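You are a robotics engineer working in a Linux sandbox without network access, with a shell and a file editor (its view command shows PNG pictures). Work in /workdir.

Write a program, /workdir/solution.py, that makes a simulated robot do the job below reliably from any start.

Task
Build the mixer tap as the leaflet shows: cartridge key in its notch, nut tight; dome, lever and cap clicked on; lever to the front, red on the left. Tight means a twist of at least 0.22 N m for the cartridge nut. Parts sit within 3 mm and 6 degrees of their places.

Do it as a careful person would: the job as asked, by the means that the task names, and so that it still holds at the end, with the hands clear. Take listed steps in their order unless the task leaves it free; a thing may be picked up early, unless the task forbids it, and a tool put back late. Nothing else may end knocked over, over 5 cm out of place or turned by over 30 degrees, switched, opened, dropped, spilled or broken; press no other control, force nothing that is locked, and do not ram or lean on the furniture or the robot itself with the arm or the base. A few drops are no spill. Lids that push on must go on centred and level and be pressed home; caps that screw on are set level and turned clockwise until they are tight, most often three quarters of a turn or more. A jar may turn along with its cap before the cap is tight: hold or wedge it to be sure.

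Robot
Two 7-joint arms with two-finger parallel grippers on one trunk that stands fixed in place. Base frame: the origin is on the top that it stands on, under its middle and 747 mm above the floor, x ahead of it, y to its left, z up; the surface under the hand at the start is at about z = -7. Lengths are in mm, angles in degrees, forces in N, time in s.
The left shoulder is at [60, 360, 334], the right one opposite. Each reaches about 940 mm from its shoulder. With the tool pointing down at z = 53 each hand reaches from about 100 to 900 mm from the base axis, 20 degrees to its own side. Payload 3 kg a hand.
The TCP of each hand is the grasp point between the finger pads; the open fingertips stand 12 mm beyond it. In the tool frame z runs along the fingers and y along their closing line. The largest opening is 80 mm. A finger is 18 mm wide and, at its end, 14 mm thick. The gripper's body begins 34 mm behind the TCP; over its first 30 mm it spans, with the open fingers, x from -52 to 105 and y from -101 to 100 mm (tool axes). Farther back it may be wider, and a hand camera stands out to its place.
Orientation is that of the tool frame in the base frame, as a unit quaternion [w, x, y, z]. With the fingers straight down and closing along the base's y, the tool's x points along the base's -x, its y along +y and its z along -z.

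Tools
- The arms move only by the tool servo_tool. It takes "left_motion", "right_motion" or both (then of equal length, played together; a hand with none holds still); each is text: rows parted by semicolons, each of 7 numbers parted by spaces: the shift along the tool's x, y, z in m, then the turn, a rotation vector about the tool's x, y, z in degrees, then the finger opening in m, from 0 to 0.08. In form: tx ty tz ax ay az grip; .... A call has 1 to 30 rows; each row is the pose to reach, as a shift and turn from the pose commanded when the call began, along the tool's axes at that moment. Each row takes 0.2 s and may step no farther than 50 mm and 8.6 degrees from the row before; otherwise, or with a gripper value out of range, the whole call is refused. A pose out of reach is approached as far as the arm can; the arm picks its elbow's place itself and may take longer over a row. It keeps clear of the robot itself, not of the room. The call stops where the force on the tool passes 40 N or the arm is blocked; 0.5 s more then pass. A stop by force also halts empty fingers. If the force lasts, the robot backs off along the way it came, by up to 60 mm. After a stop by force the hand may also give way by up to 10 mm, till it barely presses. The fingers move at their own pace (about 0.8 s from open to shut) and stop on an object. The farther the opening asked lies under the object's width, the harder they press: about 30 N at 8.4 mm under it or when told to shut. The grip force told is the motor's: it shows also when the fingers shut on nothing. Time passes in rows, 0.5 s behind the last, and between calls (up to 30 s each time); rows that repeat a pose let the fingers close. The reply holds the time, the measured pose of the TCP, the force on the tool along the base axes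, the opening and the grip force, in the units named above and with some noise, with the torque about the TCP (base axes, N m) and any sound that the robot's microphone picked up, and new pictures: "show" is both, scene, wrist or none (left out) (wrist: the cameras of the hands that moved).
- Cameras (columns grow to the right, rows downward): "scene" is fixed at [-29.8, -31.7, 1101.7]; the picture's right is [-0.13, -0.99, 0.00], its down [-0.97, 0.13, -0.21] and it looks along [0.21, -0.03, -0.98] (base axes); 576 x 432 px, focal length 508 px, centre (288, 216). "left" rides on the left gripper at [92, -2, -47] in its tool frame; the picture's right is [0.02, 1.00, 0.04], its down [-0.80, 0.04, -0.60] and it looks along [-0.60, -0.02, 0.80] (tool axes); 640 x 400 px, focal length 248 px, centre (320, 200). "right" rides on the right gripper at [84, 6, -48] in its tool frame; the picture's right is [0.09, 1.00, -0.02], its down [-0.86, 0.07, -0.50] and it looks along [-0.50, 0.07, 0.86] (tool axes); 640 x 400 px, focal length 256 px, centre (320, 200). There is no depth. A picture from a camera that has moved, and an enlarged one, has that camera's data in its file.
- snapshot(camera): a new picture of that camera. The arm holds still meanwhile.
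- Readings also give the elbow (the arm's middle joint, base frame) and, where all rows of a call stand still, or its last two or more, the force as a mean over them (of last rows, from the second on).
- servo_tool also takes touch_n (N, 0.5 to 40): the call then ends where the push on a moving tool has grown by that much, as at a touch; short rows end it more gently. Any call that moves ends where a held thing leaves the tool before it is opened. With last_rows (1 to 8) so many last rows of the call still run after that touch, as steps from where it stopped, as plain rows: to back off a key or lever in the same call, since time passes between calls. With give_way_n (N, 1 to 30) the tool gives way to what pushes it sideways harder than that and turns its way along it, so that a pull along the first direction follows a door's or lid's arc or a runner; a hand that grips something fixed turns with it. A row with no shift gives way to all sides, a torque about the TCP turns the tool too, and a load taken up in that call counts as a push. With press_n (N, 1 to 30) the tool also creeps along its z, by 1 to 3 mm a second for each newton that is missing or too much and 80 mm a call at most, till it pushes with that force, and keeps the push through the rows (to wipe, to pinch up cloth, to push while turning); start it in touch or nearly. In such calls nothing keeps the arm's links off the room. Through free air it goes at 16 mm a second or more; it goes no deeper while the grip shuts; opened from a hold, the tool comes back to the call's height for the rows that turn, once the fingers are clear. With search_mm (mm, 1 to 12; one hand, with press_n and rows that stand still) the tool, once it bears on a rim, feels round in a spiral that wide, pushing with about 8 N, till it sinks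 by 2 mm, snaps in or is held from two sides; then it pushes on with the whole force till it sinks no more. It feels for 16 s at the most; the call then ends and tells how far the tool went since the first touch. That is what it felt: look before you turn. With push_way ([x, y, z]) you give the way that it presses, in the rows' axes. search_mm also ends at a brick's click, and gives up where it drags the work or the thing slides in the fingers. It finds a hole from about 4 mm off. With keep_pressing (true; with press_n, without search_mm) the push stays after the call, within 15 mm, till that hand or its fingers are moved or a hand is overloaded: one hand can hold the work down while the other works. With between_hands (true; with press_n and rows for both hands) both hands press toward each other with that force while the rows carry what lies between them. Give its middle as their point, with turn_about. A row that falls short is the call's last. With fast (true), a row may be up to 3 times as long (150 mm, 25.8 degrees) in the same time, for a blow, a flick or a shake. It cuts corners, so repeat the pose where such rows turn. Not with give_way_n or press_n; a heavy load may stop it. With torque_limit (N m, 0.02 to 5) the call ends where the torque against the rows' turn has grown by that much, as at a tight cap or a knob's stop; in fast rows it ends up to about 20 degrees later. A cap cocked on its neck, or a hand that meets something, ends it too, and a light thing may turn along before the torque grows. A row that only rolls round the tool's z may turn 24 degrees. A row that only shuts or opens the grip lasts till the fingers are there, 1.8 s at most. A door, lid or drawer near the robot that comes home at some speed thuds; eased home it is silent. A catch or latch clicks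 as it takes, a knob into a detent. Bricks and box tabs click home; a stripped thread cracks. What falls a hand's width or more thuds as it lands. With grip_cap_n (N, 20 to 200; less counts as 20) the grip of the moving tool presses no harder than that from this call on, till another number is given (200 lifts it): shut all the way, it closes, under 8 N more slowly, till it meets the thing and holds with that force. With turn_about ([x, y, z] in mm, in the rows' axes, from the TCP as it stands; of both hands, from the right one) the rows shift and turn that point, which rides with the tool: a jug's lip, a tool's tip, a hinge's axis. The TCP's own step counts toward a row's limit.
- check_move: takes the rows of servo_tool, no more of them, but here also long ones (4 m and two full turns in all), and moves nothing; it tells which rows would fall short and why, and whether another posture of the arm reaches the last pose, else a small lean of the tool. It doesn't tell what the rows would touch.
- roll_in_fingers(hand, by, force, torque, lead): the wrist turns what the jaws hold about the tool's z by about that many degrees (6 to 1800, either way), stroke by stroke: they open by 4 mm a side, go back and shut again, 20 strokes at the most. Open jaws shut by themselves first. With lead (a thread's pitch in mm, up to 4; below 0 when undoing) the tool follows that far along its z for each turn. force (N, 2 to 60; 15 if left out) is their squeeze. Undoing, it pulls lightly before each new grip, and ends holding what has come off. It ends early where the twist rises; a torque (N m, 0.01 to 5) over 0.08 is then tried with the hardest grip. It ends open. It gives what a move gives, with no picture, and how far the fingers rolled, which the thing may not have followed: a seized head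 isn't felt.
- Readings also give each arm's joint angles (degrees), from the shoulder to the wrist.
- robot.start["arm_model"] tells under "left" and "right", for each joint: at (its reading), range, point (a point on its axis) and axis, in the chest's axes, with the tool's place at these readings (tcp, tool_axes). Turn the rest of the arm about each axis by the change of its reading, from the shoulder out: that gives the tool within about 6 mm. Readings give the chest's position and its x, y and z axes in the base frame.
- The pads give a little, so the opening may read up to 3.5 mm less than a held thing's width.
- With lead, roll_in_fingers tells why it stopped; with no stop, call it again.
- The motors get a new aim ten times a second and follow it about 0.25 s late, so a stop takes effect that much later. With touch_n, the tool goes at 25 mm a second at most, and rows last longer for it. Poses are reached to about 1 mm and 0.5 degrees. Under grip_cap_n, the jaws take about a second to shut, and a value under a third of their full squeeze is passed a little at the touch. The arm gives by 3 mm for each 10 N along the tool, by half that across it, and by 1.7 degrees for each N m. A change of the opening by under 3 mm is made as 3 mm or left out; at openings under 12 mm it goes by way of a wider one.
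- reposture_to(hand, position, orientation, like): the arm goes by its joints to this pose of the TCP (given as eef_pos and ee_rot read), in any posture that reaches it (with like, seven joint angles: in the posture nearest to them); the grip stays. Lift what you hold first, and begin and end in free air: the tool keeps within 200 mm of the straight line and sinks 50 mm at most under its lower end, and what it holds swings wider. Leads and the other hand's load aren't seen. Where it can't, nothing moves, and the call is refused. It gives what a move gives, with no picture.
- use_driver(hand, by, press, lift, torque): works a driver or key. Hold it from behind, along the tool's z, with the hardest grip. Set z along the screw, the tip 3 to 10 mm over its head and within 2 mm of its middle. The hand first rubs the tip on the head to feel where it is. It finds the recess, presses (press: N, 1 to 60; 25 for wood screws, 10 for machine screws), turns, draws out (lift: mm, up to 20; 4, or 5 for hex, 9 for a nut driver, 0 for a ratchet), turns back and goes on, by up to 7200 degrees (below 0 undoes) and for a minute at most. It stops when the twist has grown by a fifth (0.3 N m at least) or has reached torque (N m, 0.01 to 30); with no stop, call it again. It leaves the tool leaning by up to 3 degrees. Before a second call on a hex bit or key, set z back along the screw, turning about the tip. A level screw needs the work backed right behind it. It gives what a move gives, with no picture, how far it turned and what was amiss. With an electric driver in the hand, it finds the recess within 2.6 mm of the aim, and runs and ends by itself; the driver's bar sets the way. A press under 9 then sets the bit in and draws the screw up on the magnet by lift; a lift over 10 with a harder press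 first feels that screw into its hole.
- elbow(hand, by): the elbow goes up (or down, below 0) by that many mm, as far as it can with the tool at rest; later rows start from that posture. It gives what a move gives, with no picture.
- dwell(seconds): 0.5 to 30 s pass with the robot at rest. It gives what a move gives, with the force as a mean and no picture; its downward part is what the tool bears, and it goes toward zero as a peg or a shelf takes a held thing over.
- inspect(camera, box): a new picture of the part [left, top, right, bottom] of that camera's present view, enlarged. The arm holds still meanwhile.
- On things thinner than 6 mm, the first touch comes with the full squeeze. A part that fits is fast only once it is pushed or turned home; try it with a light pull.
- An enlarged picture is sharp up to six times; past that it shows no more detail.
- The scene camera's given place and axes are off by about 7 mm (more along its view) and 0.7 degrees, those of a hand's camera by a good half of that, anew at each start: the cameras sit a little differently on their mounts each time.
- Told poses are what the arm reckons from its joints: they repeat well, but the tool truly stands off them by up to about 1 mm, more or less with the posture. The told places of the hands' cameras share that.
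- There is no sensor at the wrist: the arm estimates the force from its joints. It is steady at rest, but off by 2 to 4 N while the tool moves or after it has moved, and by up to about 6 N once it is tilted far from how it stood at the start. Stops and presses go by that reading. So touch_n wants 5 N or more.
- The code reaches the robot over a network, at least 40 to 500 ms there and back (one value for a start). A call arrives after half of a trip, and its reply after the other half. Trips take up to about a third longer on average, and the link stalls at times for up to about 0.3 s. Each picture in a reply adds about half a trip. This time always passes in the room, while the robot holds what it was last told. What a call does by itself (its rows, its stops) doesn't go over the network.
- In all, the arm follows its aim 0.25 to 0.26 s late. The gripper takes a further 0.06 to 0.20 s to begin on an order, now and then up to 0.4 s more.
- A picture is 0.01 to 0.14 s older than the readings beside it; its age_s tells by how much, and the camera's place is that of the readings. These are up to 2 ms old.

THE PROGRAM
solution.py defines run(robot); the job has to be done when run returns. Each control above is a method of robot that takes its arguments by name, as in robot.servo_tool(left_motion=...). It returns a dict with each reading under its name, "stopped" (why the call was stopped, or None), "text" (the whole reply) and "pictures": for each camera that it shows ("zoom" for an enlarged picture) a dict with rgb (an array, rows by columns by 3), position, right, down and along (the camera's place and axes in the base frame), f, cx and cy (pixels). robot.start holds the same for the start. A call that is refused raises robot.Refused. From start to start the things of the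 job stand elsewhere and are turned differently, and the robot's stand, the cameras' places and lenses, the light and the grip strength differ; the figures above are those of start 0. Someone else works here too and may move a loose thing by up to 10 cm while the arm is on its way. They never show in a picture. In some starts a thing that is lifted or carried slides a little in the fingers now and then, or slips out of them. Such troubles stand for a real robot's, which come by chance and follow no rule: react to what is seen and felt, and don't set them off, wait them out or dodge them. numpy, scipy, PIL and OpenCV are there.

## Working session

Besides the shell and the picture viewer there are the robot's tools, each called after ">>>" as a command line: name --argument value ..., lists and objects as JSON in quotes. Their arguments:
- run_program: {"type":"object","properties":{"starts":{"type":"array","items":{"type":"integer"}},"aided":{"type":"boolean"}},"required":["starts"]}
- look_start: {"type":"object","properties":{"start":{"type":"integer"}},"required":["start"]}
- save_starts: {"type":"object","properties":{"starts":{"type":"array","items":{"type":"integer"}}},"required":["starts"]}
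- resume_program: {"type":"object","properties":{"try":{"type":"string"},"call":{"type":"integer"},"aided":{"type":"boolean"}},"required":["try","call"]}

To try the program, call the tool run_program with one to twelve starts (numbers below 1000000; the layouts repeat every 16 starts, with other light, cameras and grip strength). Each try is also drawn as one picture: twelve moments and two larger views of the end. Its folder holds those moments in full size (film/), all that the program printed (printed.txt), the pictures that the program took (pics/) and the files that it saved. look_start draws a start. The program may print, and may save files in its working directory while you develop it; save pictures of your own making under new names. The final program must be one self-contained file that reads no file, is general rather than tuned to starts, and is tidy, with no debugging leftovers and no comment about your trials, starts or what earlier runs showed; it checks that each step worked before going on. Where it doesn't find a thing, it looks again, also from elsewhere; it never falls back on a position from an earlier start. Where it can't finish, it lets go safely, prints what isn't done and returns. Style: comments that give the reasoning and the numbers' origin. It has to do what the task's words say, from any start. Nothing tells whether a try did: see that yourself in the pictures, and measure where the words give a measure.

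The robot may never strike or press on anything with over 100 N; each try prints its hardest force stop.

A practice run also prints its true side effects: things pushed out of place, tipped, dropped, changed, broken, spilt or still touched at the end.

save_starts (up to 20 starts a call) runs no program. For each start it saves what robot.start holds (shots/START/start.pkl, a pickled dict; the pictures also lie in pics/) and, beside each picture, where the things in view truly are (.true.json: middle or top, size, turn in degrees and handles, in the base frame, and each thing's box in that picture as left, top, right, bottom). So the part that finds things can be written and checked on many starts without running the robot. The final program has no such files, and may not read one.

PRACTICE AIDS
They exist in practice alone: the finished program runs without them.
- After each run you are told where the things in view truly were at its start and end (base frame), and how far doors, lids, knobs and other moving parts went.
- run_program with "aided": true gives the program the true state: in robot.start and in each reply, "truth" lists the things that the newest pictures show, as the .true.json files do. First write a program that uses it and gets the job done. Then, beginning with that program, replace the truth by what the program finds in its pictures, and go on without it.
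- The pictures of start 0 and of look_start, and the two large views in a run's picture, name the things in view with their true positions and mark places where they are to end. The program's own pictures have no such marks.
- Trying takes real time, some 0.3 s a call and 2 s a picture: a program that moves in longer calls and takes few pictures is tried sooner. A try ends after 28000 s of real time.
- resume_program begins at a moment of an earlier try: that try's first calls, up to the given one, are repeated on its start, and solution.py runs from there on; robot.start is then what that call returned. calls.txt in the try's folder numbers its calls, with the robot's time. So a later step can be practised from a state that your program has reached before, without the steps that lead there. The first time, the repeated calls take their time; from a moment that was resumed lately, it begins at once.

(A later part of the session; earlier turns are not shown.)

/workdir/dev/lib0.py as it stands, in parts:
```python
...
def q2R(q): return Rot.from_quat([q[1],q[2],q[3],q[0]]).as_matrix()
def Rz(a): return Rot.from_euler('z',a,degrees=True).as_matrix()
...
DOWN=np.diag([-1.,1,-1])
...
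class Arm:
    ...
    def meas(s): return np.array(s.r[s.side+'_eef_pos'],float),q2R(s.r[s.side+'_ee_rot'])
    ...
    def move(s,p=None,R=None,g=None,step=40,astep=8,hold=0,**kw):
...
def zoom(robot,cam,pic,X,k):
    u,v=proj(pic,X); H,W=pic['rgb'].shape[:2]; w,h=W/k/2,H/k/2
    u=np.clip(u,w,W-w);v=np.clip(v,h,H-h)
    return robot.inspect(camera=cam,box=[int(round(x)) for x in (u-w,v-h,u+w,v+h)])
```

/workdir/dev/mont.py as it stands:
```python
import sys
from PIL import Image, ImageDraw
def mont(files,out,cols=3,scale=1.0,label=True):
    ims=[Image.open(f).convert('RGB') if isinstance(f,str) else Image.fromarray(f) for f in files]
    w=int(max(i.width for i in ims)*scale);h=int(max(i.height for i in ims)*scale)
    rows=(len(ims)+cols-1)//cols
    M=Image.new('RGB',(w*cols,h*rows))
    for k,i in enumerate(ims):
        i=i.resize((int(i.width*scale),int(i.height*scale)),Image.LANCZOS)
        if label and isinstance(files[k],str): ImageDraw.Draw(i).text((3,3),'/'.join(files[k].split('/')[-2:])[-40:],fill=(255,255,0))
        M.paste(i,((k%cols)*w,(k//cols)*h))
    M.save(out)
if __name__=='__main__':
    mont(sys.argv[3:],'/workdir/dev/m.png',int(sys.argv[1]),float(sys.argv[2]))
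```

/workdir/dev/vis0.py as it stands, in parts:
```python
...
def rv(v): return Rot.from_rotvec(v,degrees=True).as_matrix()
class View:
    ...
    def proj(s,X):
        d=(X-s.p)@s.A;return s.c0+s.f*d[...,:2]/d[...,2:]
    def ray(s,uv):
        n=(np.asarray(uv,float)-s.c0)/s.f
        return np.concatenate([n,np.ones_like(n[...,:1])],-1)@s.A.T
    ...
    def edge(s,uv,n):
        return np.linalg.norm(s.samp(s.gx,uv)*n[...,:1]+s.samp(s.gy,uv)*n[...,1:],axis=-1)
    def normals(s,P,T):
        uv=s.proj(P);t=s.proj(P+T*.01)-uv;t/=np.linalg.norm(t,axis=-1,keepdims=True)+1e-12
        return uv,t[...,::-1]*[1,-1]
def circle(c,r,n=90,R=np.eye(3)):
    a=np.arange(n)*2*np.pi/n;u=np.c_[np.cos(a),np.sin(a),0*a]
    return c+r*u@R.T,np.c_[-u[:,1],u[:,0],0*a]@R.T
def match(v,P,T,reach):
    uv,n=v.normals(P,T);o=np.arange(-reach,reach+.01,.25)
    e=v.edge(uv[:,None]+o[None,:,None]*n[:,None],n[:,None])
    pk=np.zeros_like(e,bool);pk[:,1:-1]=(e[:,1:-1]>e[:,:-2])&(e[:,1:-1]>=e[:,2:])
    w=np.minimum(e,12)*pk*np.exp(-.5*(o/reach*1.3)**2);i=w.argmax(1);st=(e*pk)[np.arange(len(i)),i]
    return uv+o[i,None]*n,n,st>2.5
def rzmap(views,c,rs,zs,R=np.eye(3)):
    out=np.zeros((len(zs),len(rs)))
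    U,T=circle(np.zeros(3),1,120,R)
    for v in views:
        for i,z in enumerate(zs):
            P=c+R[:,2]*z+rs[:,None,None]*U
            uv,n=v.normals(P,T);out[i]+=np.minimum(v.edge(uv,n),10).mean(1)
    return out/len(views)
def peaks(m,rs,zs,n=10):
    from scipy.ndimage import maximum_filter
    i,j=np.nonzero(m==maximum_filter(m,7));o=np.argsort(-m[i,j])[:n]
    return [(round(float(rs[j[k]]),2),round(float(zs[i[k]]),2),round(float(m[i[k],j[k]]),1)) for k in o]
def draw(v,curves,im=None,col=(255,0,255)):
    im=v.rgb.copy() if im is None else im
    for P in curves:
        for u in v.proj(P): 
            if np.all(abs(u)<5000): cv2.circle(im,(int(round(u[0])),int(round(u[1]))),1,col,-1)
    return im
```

```bash
cd /workdir && head -3 runs/008_start14/printed.txt | cut -c1-250; python3 -c "
import sys,pickle,numpy as np; sys.path.insert(0,'dev')
from mont import mont
from lib0 import *
d=pickle.load(open('runs/008_start14/views.pkl','rb'))
for k,(z,r) in d.items():
    R=q2R(r['right_ee_rot'])
    print(k,np.round(r['right_eef_pos']).astype(int),int(Rot.from_matrix(R@DOWN).as_euler('ZYX',degrees=True)[0]),np.round(r['right_joint angles']).astype(int),np.round(r['right_elbow']).astype(int))
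"
```

```text
short [ 63.2 -12.6  66.6] ['right hand out of reach, approached as far as the arm can: row 6 (row 6: joint 2, 4 at its end (1 is at the shoulder); short by 21.0 mm and 1.0 degrees)', "right joints allow a turn about the tool's z of: [240.0, -80.0]"]
short [ 61.2 -10.5  63. ] ['right hand out of reach, approached as far as the arm can: row 1 (row 1: joint 2, 4 at its end (1 is at the shoulder); short by 6.0 mm and 4.0 degrees)', "right joints allow a turn about the tool's z of: [240.0, -80.0]"]
short [57.8 -8.7 60.3] ['right hand out of reach, approached as far as the arm can: row 2 (row 2: joint 2, 4 at its end (1 is at the shoulder); short by 7.0 mm and 8.0 degrees)', "right joints allow a turn about the tool's z of: [250.0, -70.0]"]
cart0 [ 220 -172  192] 120 [  -8  -99   74  174   75  100 -122] [-243 -240  309]
cart1 [ 218 -170  188] 124 [  -7  -99   75  174   76  100 -125] [-244 -245  307]
cart2 [ 215 -168  185] 132 [  -6  -99   76  174   76  101 -132] [-246 -248  307]
cap0 [ 218 -164  175] 69 [ -6 -98  79 174  79 100 -69] [-245 -248  305]
cap1 [ 222 -168  173] 73 [ -7 -99  79 174  80 100 -74] [-242 -241  301]
cap2 [ 227 -174  171] 81 [ -9 -99  80 174  80 100 -84] [-239 -232  301]
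dome0 [ 230 -171  161] 57 [ -9 -99  83 174  83 100 -60] [-237 -230  297]
dome1 [ 303 -240  144] 38 [-33 -87  85 172  84  88 -62] [-160 -120  358]
dome2 [ 363 -302  125] 96 [ -55  -56   85  166   76   59 -135] [ -20 -100  515]
dome3 [ 345 -321  125] 176 [ -45  -34   70  172   60   37 -208] [   6 -198  612]
lever0 [ 456 -142  126] -39 [-64 -60  96 140  74  64  20] [ 12 -73 482]
lever1 [ 455 -117  126] 41 [-65 -52 100 139  68  56 -55] [ 24 -94 519]
lever2 [ 430 -112  126] 121 [ -62  -39  101  143   60   46 -128] [  32 -136  570]
lever3 [ 422 -136  126] -159 [ -66  -19  104  150   38   31 -196] [  84 -217  627]
base0 [384   1 151] -19 [-48 -57  96 134  68  64  24] [ -58 -103  498]
base1 [375  26 151] 60 [-50 -46 100 133  60  55 -49] [ -33 -126  542]
base2 [349  21 151] 140 [ -48  -30  104  139   46   43 -120] [   1 -175  597]
base3 [350  -4 151] -139 [ -54  -13  108  145   23   33 -186] [  67 -236  636]
nut0 [264  39 126] -4 [-31 -49  99 142  67  53  23] [-109 -164  533]
nut1 [249  60 126] 75 [-34 -36 104 141  56  44 -48] [ -65 -180  576]
nut2 [226  49 126] 155 [ -36  -20  109  147   37   32 -114] [   0 -221  623]
nut3 [232  24 126] -124 [ -47   -6  115  152   14   26 -179] [  67 -258  644]
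stop0 [275 197 126] 0 [ 41  28  29 116 -21  40  83] [ 196 -190  578]
stop1 [258 216 127] 80 [ 30  36  43 113 -34  45  12] [ 233 -194  556]
stop2 [236 203 127] 160 [ 19  41  57 116 -47  49 -58] [ 267 -216  541]
stop3 [245 180 126] -119 [   7   50   68  119  -59   56 -133] [ 309 -251  515]
ring0 [273 261 126] 2 [ 46  37  28 102 -23  46  83] [ 206 -155  542]
ring1 [256 280 126] 82 [ 38  44  42  98 -36  52  11] [ 237 -155  517]
ring2 [234 266 126] 162 [ 28  49  54 102 -48  55 -60] [ 267 -174  505]
ring3 [243 242 127] -117 [  18   56   65  105  -59   61 -135] [ 305 -204  483]
hub0 [408 251 127] -8 [ 41  44  24  89 -21  52  80] [ 244 -156  511]
hub1 [395 272 127] 72 [ 34  50  37  84 -34  57   8] [ 268 -159  486]
hub2 [370 263 126] 151 [ 24  54  50  89 -46  60 -64] [ 294 -183  478]
hub3 [375 238 127] -128 [  15   58   60   94  -56   63 -140] [ 322 -216  466]
spout0 [425 200 127] -11 [ 36  38  24  99 -20  47  80] [ 246 -185  538]
spout1 [412 222 127] 68 [ 27  44  38  95 -33  52   9] [ 275 -193  514]
spout2 [388 214 126] 148 [ 17  49  52  99 -46  55 -62] [ 302 -220  503]
spout3 [391 189 127] -131 [   6   54   62  103  -56   59 -137] [ 330 -257  487]
post0 [249 100 201] -160 [ -15   41   84  129  -40   60 -106] [ 288 -335  566]
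post1 [249 -49 201] 170 [-59  44 109 156 -41  53 -84] [ 229 -490  581]
post2 [ 191 -121  200] 141 [-79  62 118 174 -51  58 -50] [ 181 -604  515]
```

```bash
cd /workdir && cat > dev/prof.py <<'EOF'
import sys,pickle; sys.path.insert(0,'dev')
from vis0 import *
from mont import mont
d=pickle.load(open('runs/008_start14/views.pkl','rb'))
fix=np.array([-1.75,-.37,-4.2,.33,.22,-.1])
mont([d[k][0]['rgb'][::-1,::-1] for k in ['lever0','lever1','lever2','lever3','dome2','dome3','nut0','nut2','stop0','ring1','hub0','hub1','hub2','hub3','spout0','spout2','base0','base2','cart0','cap0']],'dev/m.png',4,.7)
EOF
python3 dev/prof.py
```

```text
(no output)
```

View /workdir/dev/m.png

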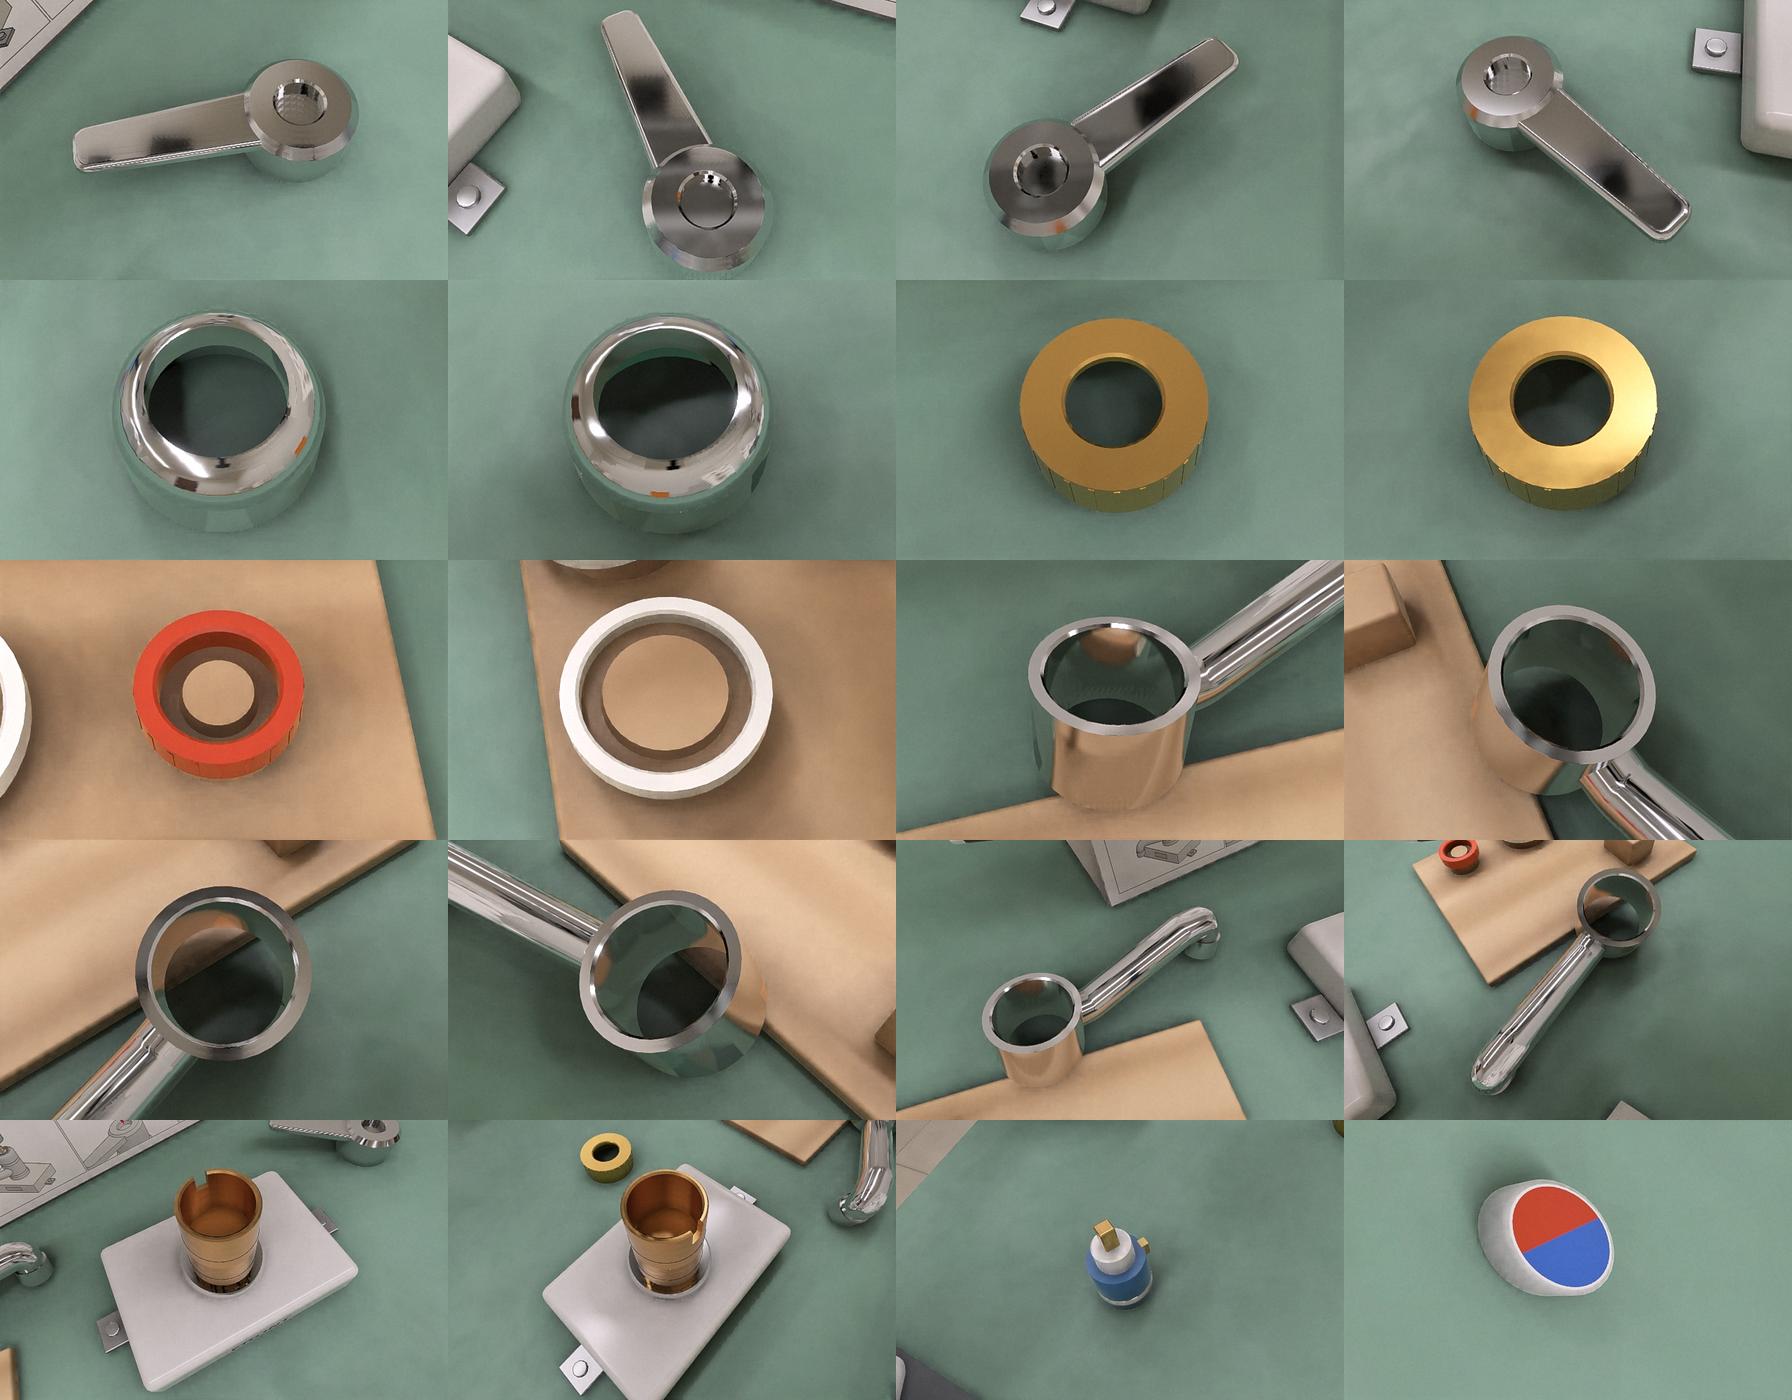

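```bash
cd /workdir && cat > dev/prof.py <<'EOF'
import sys,pickle; sys.path.insert(0,'dev')
from vis0 import *
from mont import mont
d=pickle.load(open('runs/008_start14/views.pkl','rb'))
d.update(pickle.load(open('runs/004_start14/views.pkl','rb')))
fix=np.array([-1.75,-.37,-4.2,.33,.22,-.1])
def tri(V,uvs):
    A=np.zeros((3,3));b=np.zeros(3)
    for v,uv in zip(V,uvs):
        r=v.ray(uv);r/=np.linalg.norm(r);M=np.eye(3)-np.outer(r,r);A+=M;b+=M@v.p
    return np.linalg.solve(A,b)
def mpx(x,y): return np.array([639-(x%448)/.7,399-(y%280)/.7])
def fitc(V,c,r,tilt=(0,0),free=False,span=3):
    best=[]
    U,T=circle(np.zeros(3),1,60,rv([*tilt,0]))
    g=np.arange(-span,span+.1,.5);G=np.stack(np.meshgrid(g,g,g),-1).reshape(-1,3)
    for rr in np.arange(r-1,r+1.1,.5):
        sc=sum(np.minimum(v.edge(*v.normals(c+G[:,None]+rr*U,T)),12).mean(1) for v in V)
        best.append((sc.max(),rr,*(c+G[sc.argmax()])))
    b=max(best);x=np.r_[b[2:],b[1],tilt]
    C=lambda x:circle(x[:3],x[3],90,rv([*x[4:],0]))
    for reach in(5,3,2):
        M=[match(v,*C(x),reach) for v in V]
        f=lambda y:np.concatenate([((v.proj(C(y)[0])-u)*n).sum(1)[ok] for v,(u,n,ok) in zip(V,M)]+[y[4:]*(0 if free else 1000)])
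        s=least_squares(f,x,loss='soft_l1');x=s.x
    return x,np.median(abs(s.fun))
if __name__=='__main__':
  ims=[];out={}
  for n,ks,c,r,rr,zr in [('lever',['lever0','lever1','lever2','lever3'],[(299,102),(707,197),(1042,170),(1507,73)],18,(5,25),(-36,4)),
    ('dome',['dome2','dome3','dome1','dome_obl','dome_top'],[366,-323,25],17,(10,29),(-30,3)),
    ('nut',['nut0','nut1','nut2','nut3'],[244,40,16],23.3,(8,26),(-20,3)),
    ('stop',['stop0','stop1','stop2','stop3'],[255,196,24],16.3,(5,20),(-16,3)),
    ('ring',['ring0','ring1','ring2','ring3'],[253,259,22],25.5,(12,28),(-16,3)),
    ('hub',['hub0','hub1','hub2','hub3'],[(1116,675),(1572,685),(224,972),(659,968)],25.5,(18,28),(-45,3)),
    ('cart',['cart0','cart_top','cart_obl','cart_low'],[157,-159,32],17,(4,23),(-36,33)),
    ('cap',['cap0','cap_top','cap_obl'],[281,-281,10],8,(5,11),(-14,3)),
    ]:
    V=[View(d[k][0],fix) for k in ks]
    c=tri(V,[mpx(*u) for u in c]) if len(c)==4 else np.array(c,float)
    if n=='hub':
        x,e=min((fitc(V,c,r,(18*np.cos(a),18*np.sin(a)),True) for a in np.arange(0,6.28,.5)),key=lambda t:t[1])
    else: x,e=fitc(V,c,r)
    R=rv([*x[4:],0]);out[n]=x
    rs=np.arange(*rr,.1);zs=np.arange(*zr,.15)
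    print(n,x.round(2),round(e,2),peaks(rzmap(V,x[:3],rs,zs,R),rs,zs,10))
    ims.append(draw(V[0],[circle(x[:3],x[3],40,R)[0]]))
  pickle.dump(out,open('dev/fits14.pkl','wb'))
  mont(ims,'dev/m.png',4,.6)
EOF
python3 dev/prof.py
```

```text
lever [ 425.96 -158.68   25.09   19.25   -0.      0.  ] 0.46 [(9.2, -0.75, 9.5), (10.3, -0.15, 9.1), (19.2, -0.0, 8.6), (10.0, 0.9, 8.5), (22.7, -4.05, 7.3), (8.0, -6.6, 6.2), (8.7, -8.25, 6.2), (7.7, -5.55, 6.1), (7.9, 3.9, 5.9), (6.7, 3.9, 5.7)]
dome [ 365.93 -322.9    25.19   17.1     0.      0.  ] 0.61 [(17.1, -0.0, 9.9), (23.4, -7.5, 7.5), (23.4, -5.1, 7.3), (23.2, -4.5, 7.3), (22.4, -2.85, 7.2), (21.3, -0.9, 7.0), (17.2, -10.2, 6.7), (16.7, -9.0, 6.7), (20.1, 0.6, 6.4), (24.6, -9.9, 6.3)]
nut [243.77  40.35  15.49  23.31   0.     0.  ] 0.53 [(12.2, -1.1, 9.9), (23.3, 0.25, 9.8), (12.1, -2.75, 9.7), (12.9, 0.25, 8.9), (22.7, -20.0, 4.4), (23.0, -19.1, 4.4), (18.5, -15.95, 4.2), (19.0, -14.45, 3.9), (9.2, -10.7, 3.4), (19.6, -12.65, 3.3)]
stop [255.17 195.99  23.54  16.31   0.     0.  ] 0.49 [(7.0, -4.0, 10.0), (7.0, -3.55, 10.0), (7.0, -3.7, 10.0), (7.1, -3.85, 10.0), (7.0, -3.85, 10.0), (7.1, -4.0, 10.0), (7.0, -4.15, 10.0), (16.3, -0.1, 9.9), (11.8, -0.85, 9.9), (12.6, 0.05, 9.2)]
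ring [252.72 259.26  21.4   25.71  -0.    -0.  ] 0.27 [(15.3, -1.45, 10.0), (21.2, -1.45, 10.0), (21.1, -1.3, 10.0), (15.4, -1.6, 10.0), (21.2, -1.3, 10.0), (21.2, -1.15, 10.0), (21.1, -1.15, 10.0), (21.0, -1.15, 10.0), (15.4, -1.75, 10.0), (15.3, -1.6, 10.0)]
hub [391.59 252.39  39.41  25.66   8.41  16.31] 0.26 [(21.2, -1.35, 9.7), (25.6, -0.0, 9.7), (22.0, 0.15, 9.4), (20.8, 1.5, 6.6), (21.0, -34.35, 5.9), (23.5, -5.25, 5.2), (22.5, -7.95, 4.8), (26.2, -6.0, 4.4), (26.0, -8.4, 4.2), (27.0, -6.3, 4.2)]
cart [ 156.15 -160.44   32.02   17.3     0.      0.  ] 0.49 [(4.6, 28.95, 9.6), (4.3, 29.7, 9.5), (11.4, 12.75, 9.3), (17.3, -0.15, 8.6), (11.8, 0.9, 7.9), (4.9, 14.25, 7.8), (5.1, 12.45, 7.7), (11.9, 6.75, 6.6), (11.2, -0.0, 6.5), (5.2, 6.75, 6.4)]
cap [ 280.62 -280.3    11.6     7.61   -0.      0.  ] 0.5 [(7.6, -0.35, 10.0), (7.7, -0.35, 10.0), (7.7, -0.05, 10.0), (7.5, 0.1, 10.0), (7.6, -0.05, 10.0), (7.5, -0.05, 10.0), (7.7, -0.2, 10.0), (7.6, -0.2, 10.0), (7.6, 0.1, 10.0), (7.6, 0.25, 10.0)]
```

```bash
cd /workdir
cat > dev/notch.py <<'EOF'
import sys,pickle; sys.path.insert(0,'dev')
from prof import *
F=pickle.load(open('dev/fits14.pkl','rb'))
def rect(v,c,half,res=.15,R=np.eye(3)):
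    g=np.arange(-half,half,res);X,Y=np.meshgrid(g,g)
    P=c+np.stack([X,-Y,0*X],-1)@R.T
    return cv2.remap(v.rgb,v.proj(P).astype(np.float32),None,cv2.INTER_LINEAR)
V=lambda k:View(d[k][0],fix)
ims=[rect(V('body_top'),np.array([364.8,7.7,94.3]),30),rect(V('cart_top'),F['cart'][:3],30),rect(V('cap0'),F['cap'][:3],30),rect(V('lever1'),F['lever'][:3]+[0,0,4],100,.5),
rect(V('spout2'),F['hub'][:3],140,.7,rv([*F['hub'][4:],0])),rect(V('base0'),np.array([364.8,7.7,29]),100,.5),rect(V('base2'),np.array([364.8,7.7,29]),100,.5),rect(V('base1'),np.array([364.8,7.7,1]),100,.5)]
mont(ims,'dev/m.png',4)
EOF
python3 dev/notch.py
```

```text
(no output)
```

View /workdir/dev/m.png

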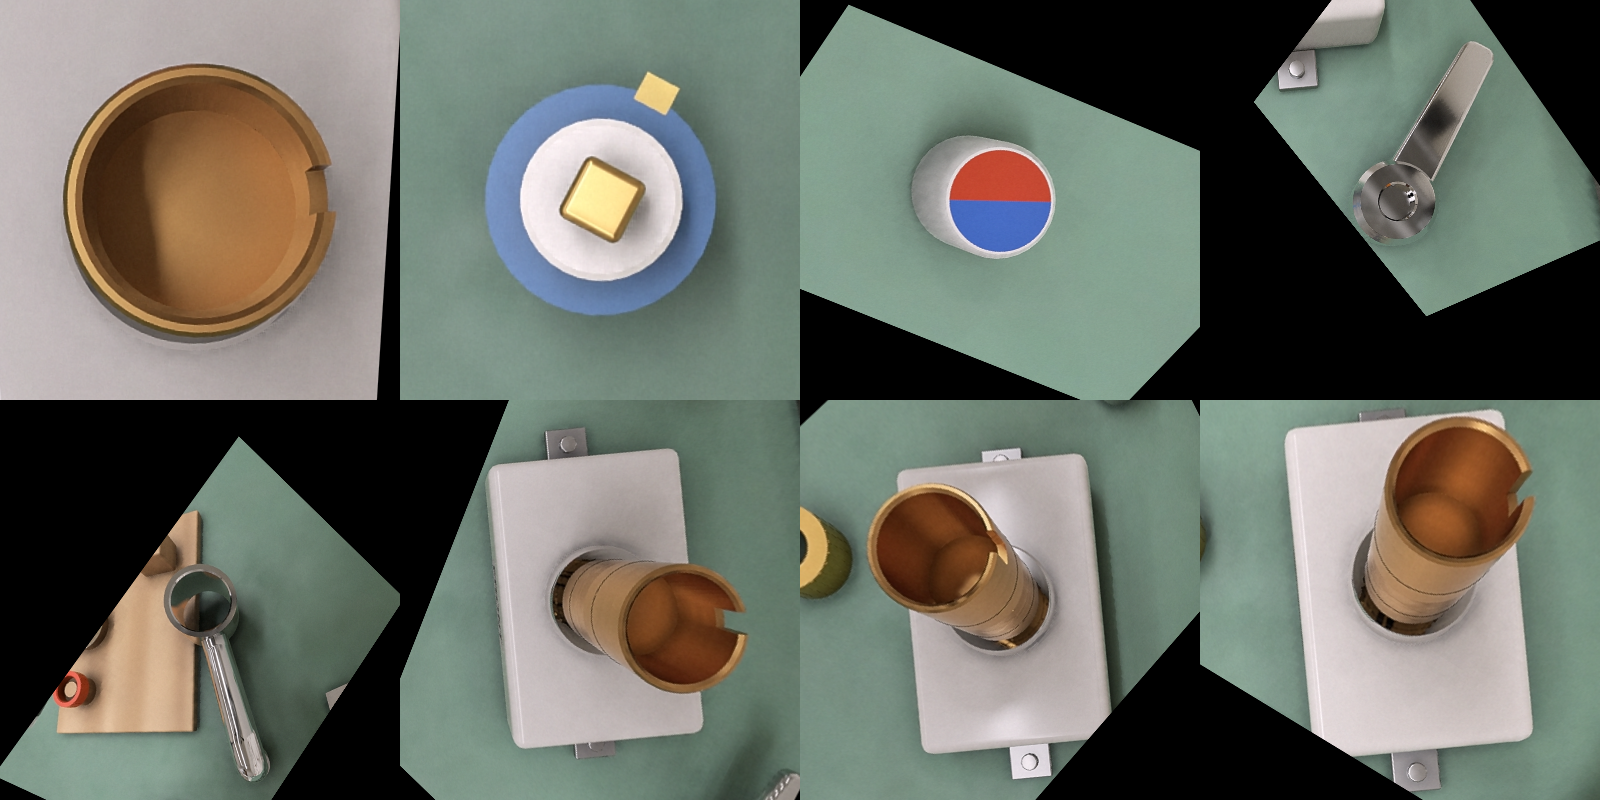

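```bash
cd /workdir
cat dev/lib0.py > solution.py; cat >> solution.py <<'EOF'
import pickle
def run(robot):
    L=Arm(robot,'left');R=Arm(robot,'right')
    out={}
    def grab(n,A,X,k):
        pic=dict(robot.start['pictures'][A.side])
        p0=np.array(robot.start[A.side+'_eef_pos']);R0=q2R(robot.start[A.side+'_ee_rot'])
        p1,R1=A.meas();M=R1@R0.T
        pic['position']=p1+M@(pic['position']-p0)
        for a in('right','down','along'): pic[a]=M@pic[a]
        r=zoom(robot,A.side,pic,X,k)
        out[n]=(r['pictures']['zoom'],{k:v for k,v in A.r.items() if k not in('pictures','truth')},r['truth'])
        pickle.dump(out,open('views.pkl','wb'))
    def log(n,A):
        r=A.r;s=A.side
        print(n,r['time'],r[s+'_eef_pos'],'F',r[s+'_wrist_force'],'T',r[s+'_wrist_torque'],'w',r[s+'_gripper_width'],r[s+'_grip_force'],[l for l in r['text'].split('\n') if not l.startswith(('left_','right_','chest','time')) and 'allow a turn' not in l])
    B=np.array([364.8,7.7,0]);top=94.3
    def pick(n,A,p,Rt,w):
        p=np.array(p,float)
        A.move([*p[:2],170],Rt,g=min(80,w+16));A.move(p-Rt[:,2]*35);A.move(p,step=12);log(n+' at',A)
        A.move(g=0);log(n+' shut',A)
        A.move(p+[0,0,40],step=15);A.move([*p[:2],170]);log(n+' up',A)
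    def over(n,A,z,yaw):
        A.move(B+[0,0,max(170,z+20)],Rz(yaw)@DOWN);A.move(B+[0,0,z],step=20);log(n+' over',A);grab(n+'_over',A,A.p+[0,0,-15],2.5)
    def leave(n,A,w,z):
        A.move(g=min(80,w+14));log(n+' open',A);A.move(B+[0,0,z+45]);grab(n+'_done',A,B+[0,0,z-15],2.2);A.move(B+[0,0,190])
    L.move([350,600,340])
    R.move([350,-200,300],Rz(40)@DOWN)
    pick('ring1',R,[252.7,259.3,15.4+12],Rz(90)@DOWN,51)
    over('ring1',R,top+12+5,50)
    R.move(B+[0,0,top-28],touch_n=8,step=5);log('ring1 in',R);leave('ring1',R,51,top)
    Rh=Rot.from_rotvec([8.41,16.31,0],degrees=True).as_matrix()
    pick('spout',R,np.array([391.6,252.4,39.4])-Rh[:,2]*5,Rh@Rz(109)@DOWN,51)
    over('spout',R,top+31+5,5)
    R.move(B+[0,0,65],touch_n=8,step=5);log('spout in',R)
    R.move(press_n=20,hold=8);log('spout press',R);leave('spout',R,51,top)
    pick('ring2',R,[247,326,15.4+12],Rz(90)@DOWN,51)
    over('ring2',R,top+12+5,50)
    R.move(B+[0,0,80],touch_n=8,step=5);log('ring2 in',R);leave('ring2',R,51,top)
    R.move([400,-450,250],DOWN)
    L.move([350,200,300],Rz(-60)@DOWN)
    pick('cart',L,[156.5,-159.5,32+2+12],Rz(-30)@DOWN,23)
    over('cart',L,top+48+5,-30-57)
    L.move(B+[0,0,100],touch_n=8,step=5);log('cart in',L)
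    L.move(press_n=20,hold=8);log('cart press',L);leave('cart',L,23,top+15)
    L.move([400,450,250],DOWN)
    pick('nut',R,[243.8,40.3,14],Rz(20)@DOWN,46)
    over('nut',R,top+30+16+5,100)
    R.move(B+[0,0,90],touch_n=8,step=5);log('nut in',R);grab('nut_in',R,R.p+[0,0,-5],2.5)
    R.r=robot.roll_in_fingers(hand='right',by=900,force=20,torque=0.4,lead=2);log('nut roll',R);R.p,R.R=R.meas();R.g=60
    grab('nut_rolled',R,R.p+[0,0,-5],2.5)
    leave('nut',R,46,top+15)
    pick('stop',R,[255.2,196,15.5+1+12],Rz(90)@DOWN,33)
    over('stop',R,top+30+13+5,50)
    R.move(B+[0,0,100],touch_n=8,step=5);log('stop in',R);leave('stop',R,33,top+15)
    pick('dome',R,[366,-323,13],Rz(0)@DOWN,53)
    over('dome',R,top+30+15+5,50)
    R.move(B+[0,0,90],touch_n=8,step=5);log('dome in',R)
    R.move(press_n=28,hold=10);log('dome press',R);leave('dome',R,53,top+15)
    pick('lever',R,[426,-158.7,17],Rz(62)@DOWN,45)
    over('lever',R,top+30+19+5,185)
    R.move(B+[0,0,110],touch_n=8,step=5);log('lever in',R)
    R.move(press_n=28,hold=10);log('lever press',R);leave('lever',R,45,top+40)
    R.move(R=Rz(90)@DOWN);R.move([400,-550,250],DOWN)
    L.move([350,200,300],Rz(-60)@DOWN)
    pick('cap',L,[280.8,-280.7,11-5+12],Rz(-60)@DOWN,18)
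    over('cap',L,top+44+20+5,-54)
    L.move(B+[0,0,130],touch_n=8,step=5);log('cap in',L)
    L.move(press_n=25,hold=10);log('cap press',L);leave('cap',L,18,top+50)
    L.move([400,450,250],DOWN)
EOF
```

```text
(no output)
```

>>> run_program --starts '[14]' --aided true

```text
start 14: the program ran to its end; ended at 205 s after 143 calls; force stops 13, the hardest at 65 N; side effects: tap handle is still touched; picture: runs/009_start14/film.png
truly, at the start (base frame, mm): glide ring middle [247.0, 326.0, 18.0], turned 119.0 degrees; swivel spout middle [405.0, 203.0, 22.0], turned 19.0 degrees; glide ring middle [253.0, 259.0, 19.0], turned -88.0 degrees; mixer cartridge middle [157.0, -159.0, 30.0], turned -28.0 degrees; heat stop ring middle [255.0, 196.0, 20.0], turned 0.0 degrees; cartridge nut middle [244.0, 40.0, 7.0], turned 9.0 degrees; dome cover middle [366.0, -323.0, 11.0], turned 79.0 degrees; mixer lever middle [441.0, -130.0, 14.0], turned 152.0 degrees; red and blue index cap middle [281.0, -281.0, 4.0], turned -91.0 degrees; leaflet middle [615.0, 7.0, 130.0], turned -77.0 degrees; tap parts board middle [295.0, 261.0, 14.0], turned -88.0 degrees; pipe clips carton middle [703.0, -409.0, 34.0], turned -21.0 degrees; tap grease carton middle [628.0, 506.0, 17.0], turned -79.0 degrees
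truly, at the end (base frame, mm): glide ring middle [246.0, 326.0, 18.0], turned 119.0 degrees; swivel spout middle [311.0, 5.0, 70.0], turned -88.0 degrees; mixer cartridge middle [157.0, -159.0, 30.0], turned -28.0 degrees; heat stop ring middle [255.0, 196.0, 20.0], turned 0.0 degrees; cartridge nut middle [244.0, 40.0, 7.0], turned 9.0 degrees; dome cover middle [449.0, -311.0, 11.0], turned 80.0 degrees; mixer lever middle [424.0, -543.0, 263.0], turned 89.0 degrees; red and blue index cap middle [362.0, 1.0, 69.0], turned -87.0 degrees; tap parts board middle [294.0, 261.0, 14.0], turned -88.0 degrees; tap grease carton middle [628.0, 506.0, 17.0], turned -79.0 degrees; pipe clips carton middle [703.0, -409.0, 34.0], turned -21.0 degrees
): the force on the tool changed by as much as was asked; the commanded pose now lies on the row's line, as far along as the tool got
lever in 164.4 [364.1, 8.2, 113.4] F [0.0, -0.3, 0.5] T [-0.09, -0.04, 0.0] w 45.2 28.7 ['stops so far: 12, the hardest at 65 N', "stopped in row 8 (right hand): the force on the tool changed by as much as was asked; the commanded pose now lies on the row's line, as far along as the tool got"]
stopped None
lever press 167.2 [364.9, 8.9, 110.5] F [-0.2, -2.6, 26.5] T [-0.47, -0.2, -0.14] w 45.5 29.1 ['stops so far: 12, the hardest at 65 N']
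lever open 169.2 [364.8, 8.8, 110.4] F [0.5, -0.7, 1.3] T [-0.09, -0.08, -0.16] w 59.2 0.2 ['stops so far: 12, the hardest at 65 N']
short [  0.1  -1.6 -10.9] ["right joints allow a turn about the tool's z of: [220.0, -120.0]", 'stops so far: 12, the hardest at 65 N']
stopped stopped in row 12 (left hand): the force on the tool passed its limit at 46 N (the readings are from after the stop) (hand on the other arm); the commanded pose is now the measured one
short [-9.8 -0.3 13.4] ["right joints allow a turn about the tool's z of: [140.0, -230.0]", 'stops so far: 13, the hardest at 65 N']
short [-40.   28.6  48. ] ["left joints allow a turn about the tool's z of: [230.0, -190.0]", 'stops so far: 13, the hardest at 65 N']
short [ 2.5  1.4 -4.4] ["left joints allow a turn about the tool's z of: [250.0, -110.0]", 'stops so far: 13, the hardest at 65 N']
cap at 185.3 [282.0, -281.2, 18.5] F [-0.8, 1.5, 0.5] T [-0.14, -0.05, 0.15] w 33.9 0.1 ['stops so far: 13, the hardest at 65 N']
cap shut 186.5 [281.9, -281.1, 18.5] F [-0.6, 1.4, 0.6] T [-0.14, -0.05, 0.15] w 16.2 28.8 ['stops so far: 13, the hardest at 65 N']
cap up 188.8 [281.3, -280.7, 170.8] F [0.1, 1.2, 0.0] T [-0.14, -0.19, 0.03] w 16.2 28.5 ['stops so far: 13, the hardest at 65 N']
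cap over 192.5 [364.9, 7.2, 162.2] F [-0.3, 2.0, 0.9] T [-0.22, -0.2, 0.27] w 16.2 29.1 ['stops so far: 13, the hardest at 65 N']
cap in 195.3 [365.3, 7.6, 128.8] F [-1.4, -1.2, 0.6] T [0.03, -0.19, 0.13] w 16.2 28.6 ['stops so far: 13, the hardest at 65 N']
stopped None
cap press 198.1 [365.6, 6.6, 106.7] F [-7.4, 6.4, 25.5] T [-0.1, -0.16, 0.08] w 16.2 28.8 ['stops so far: 13, the hardest at 65 N']
cap open 199.5 [365.5, 6.5, 106.7] F [-1.9, 0.5, 0.8] T [-0.05, -0.23, 0.03] w 32.2 0.1 ['stops so far: 13, the hardest at 65 N']
short [-0.2  1.2 -8.3] ["left joints allow a turn about the tool's z of: [200.0, -120.0]", 'stops so far: 13, the hardest at 65 N']
```

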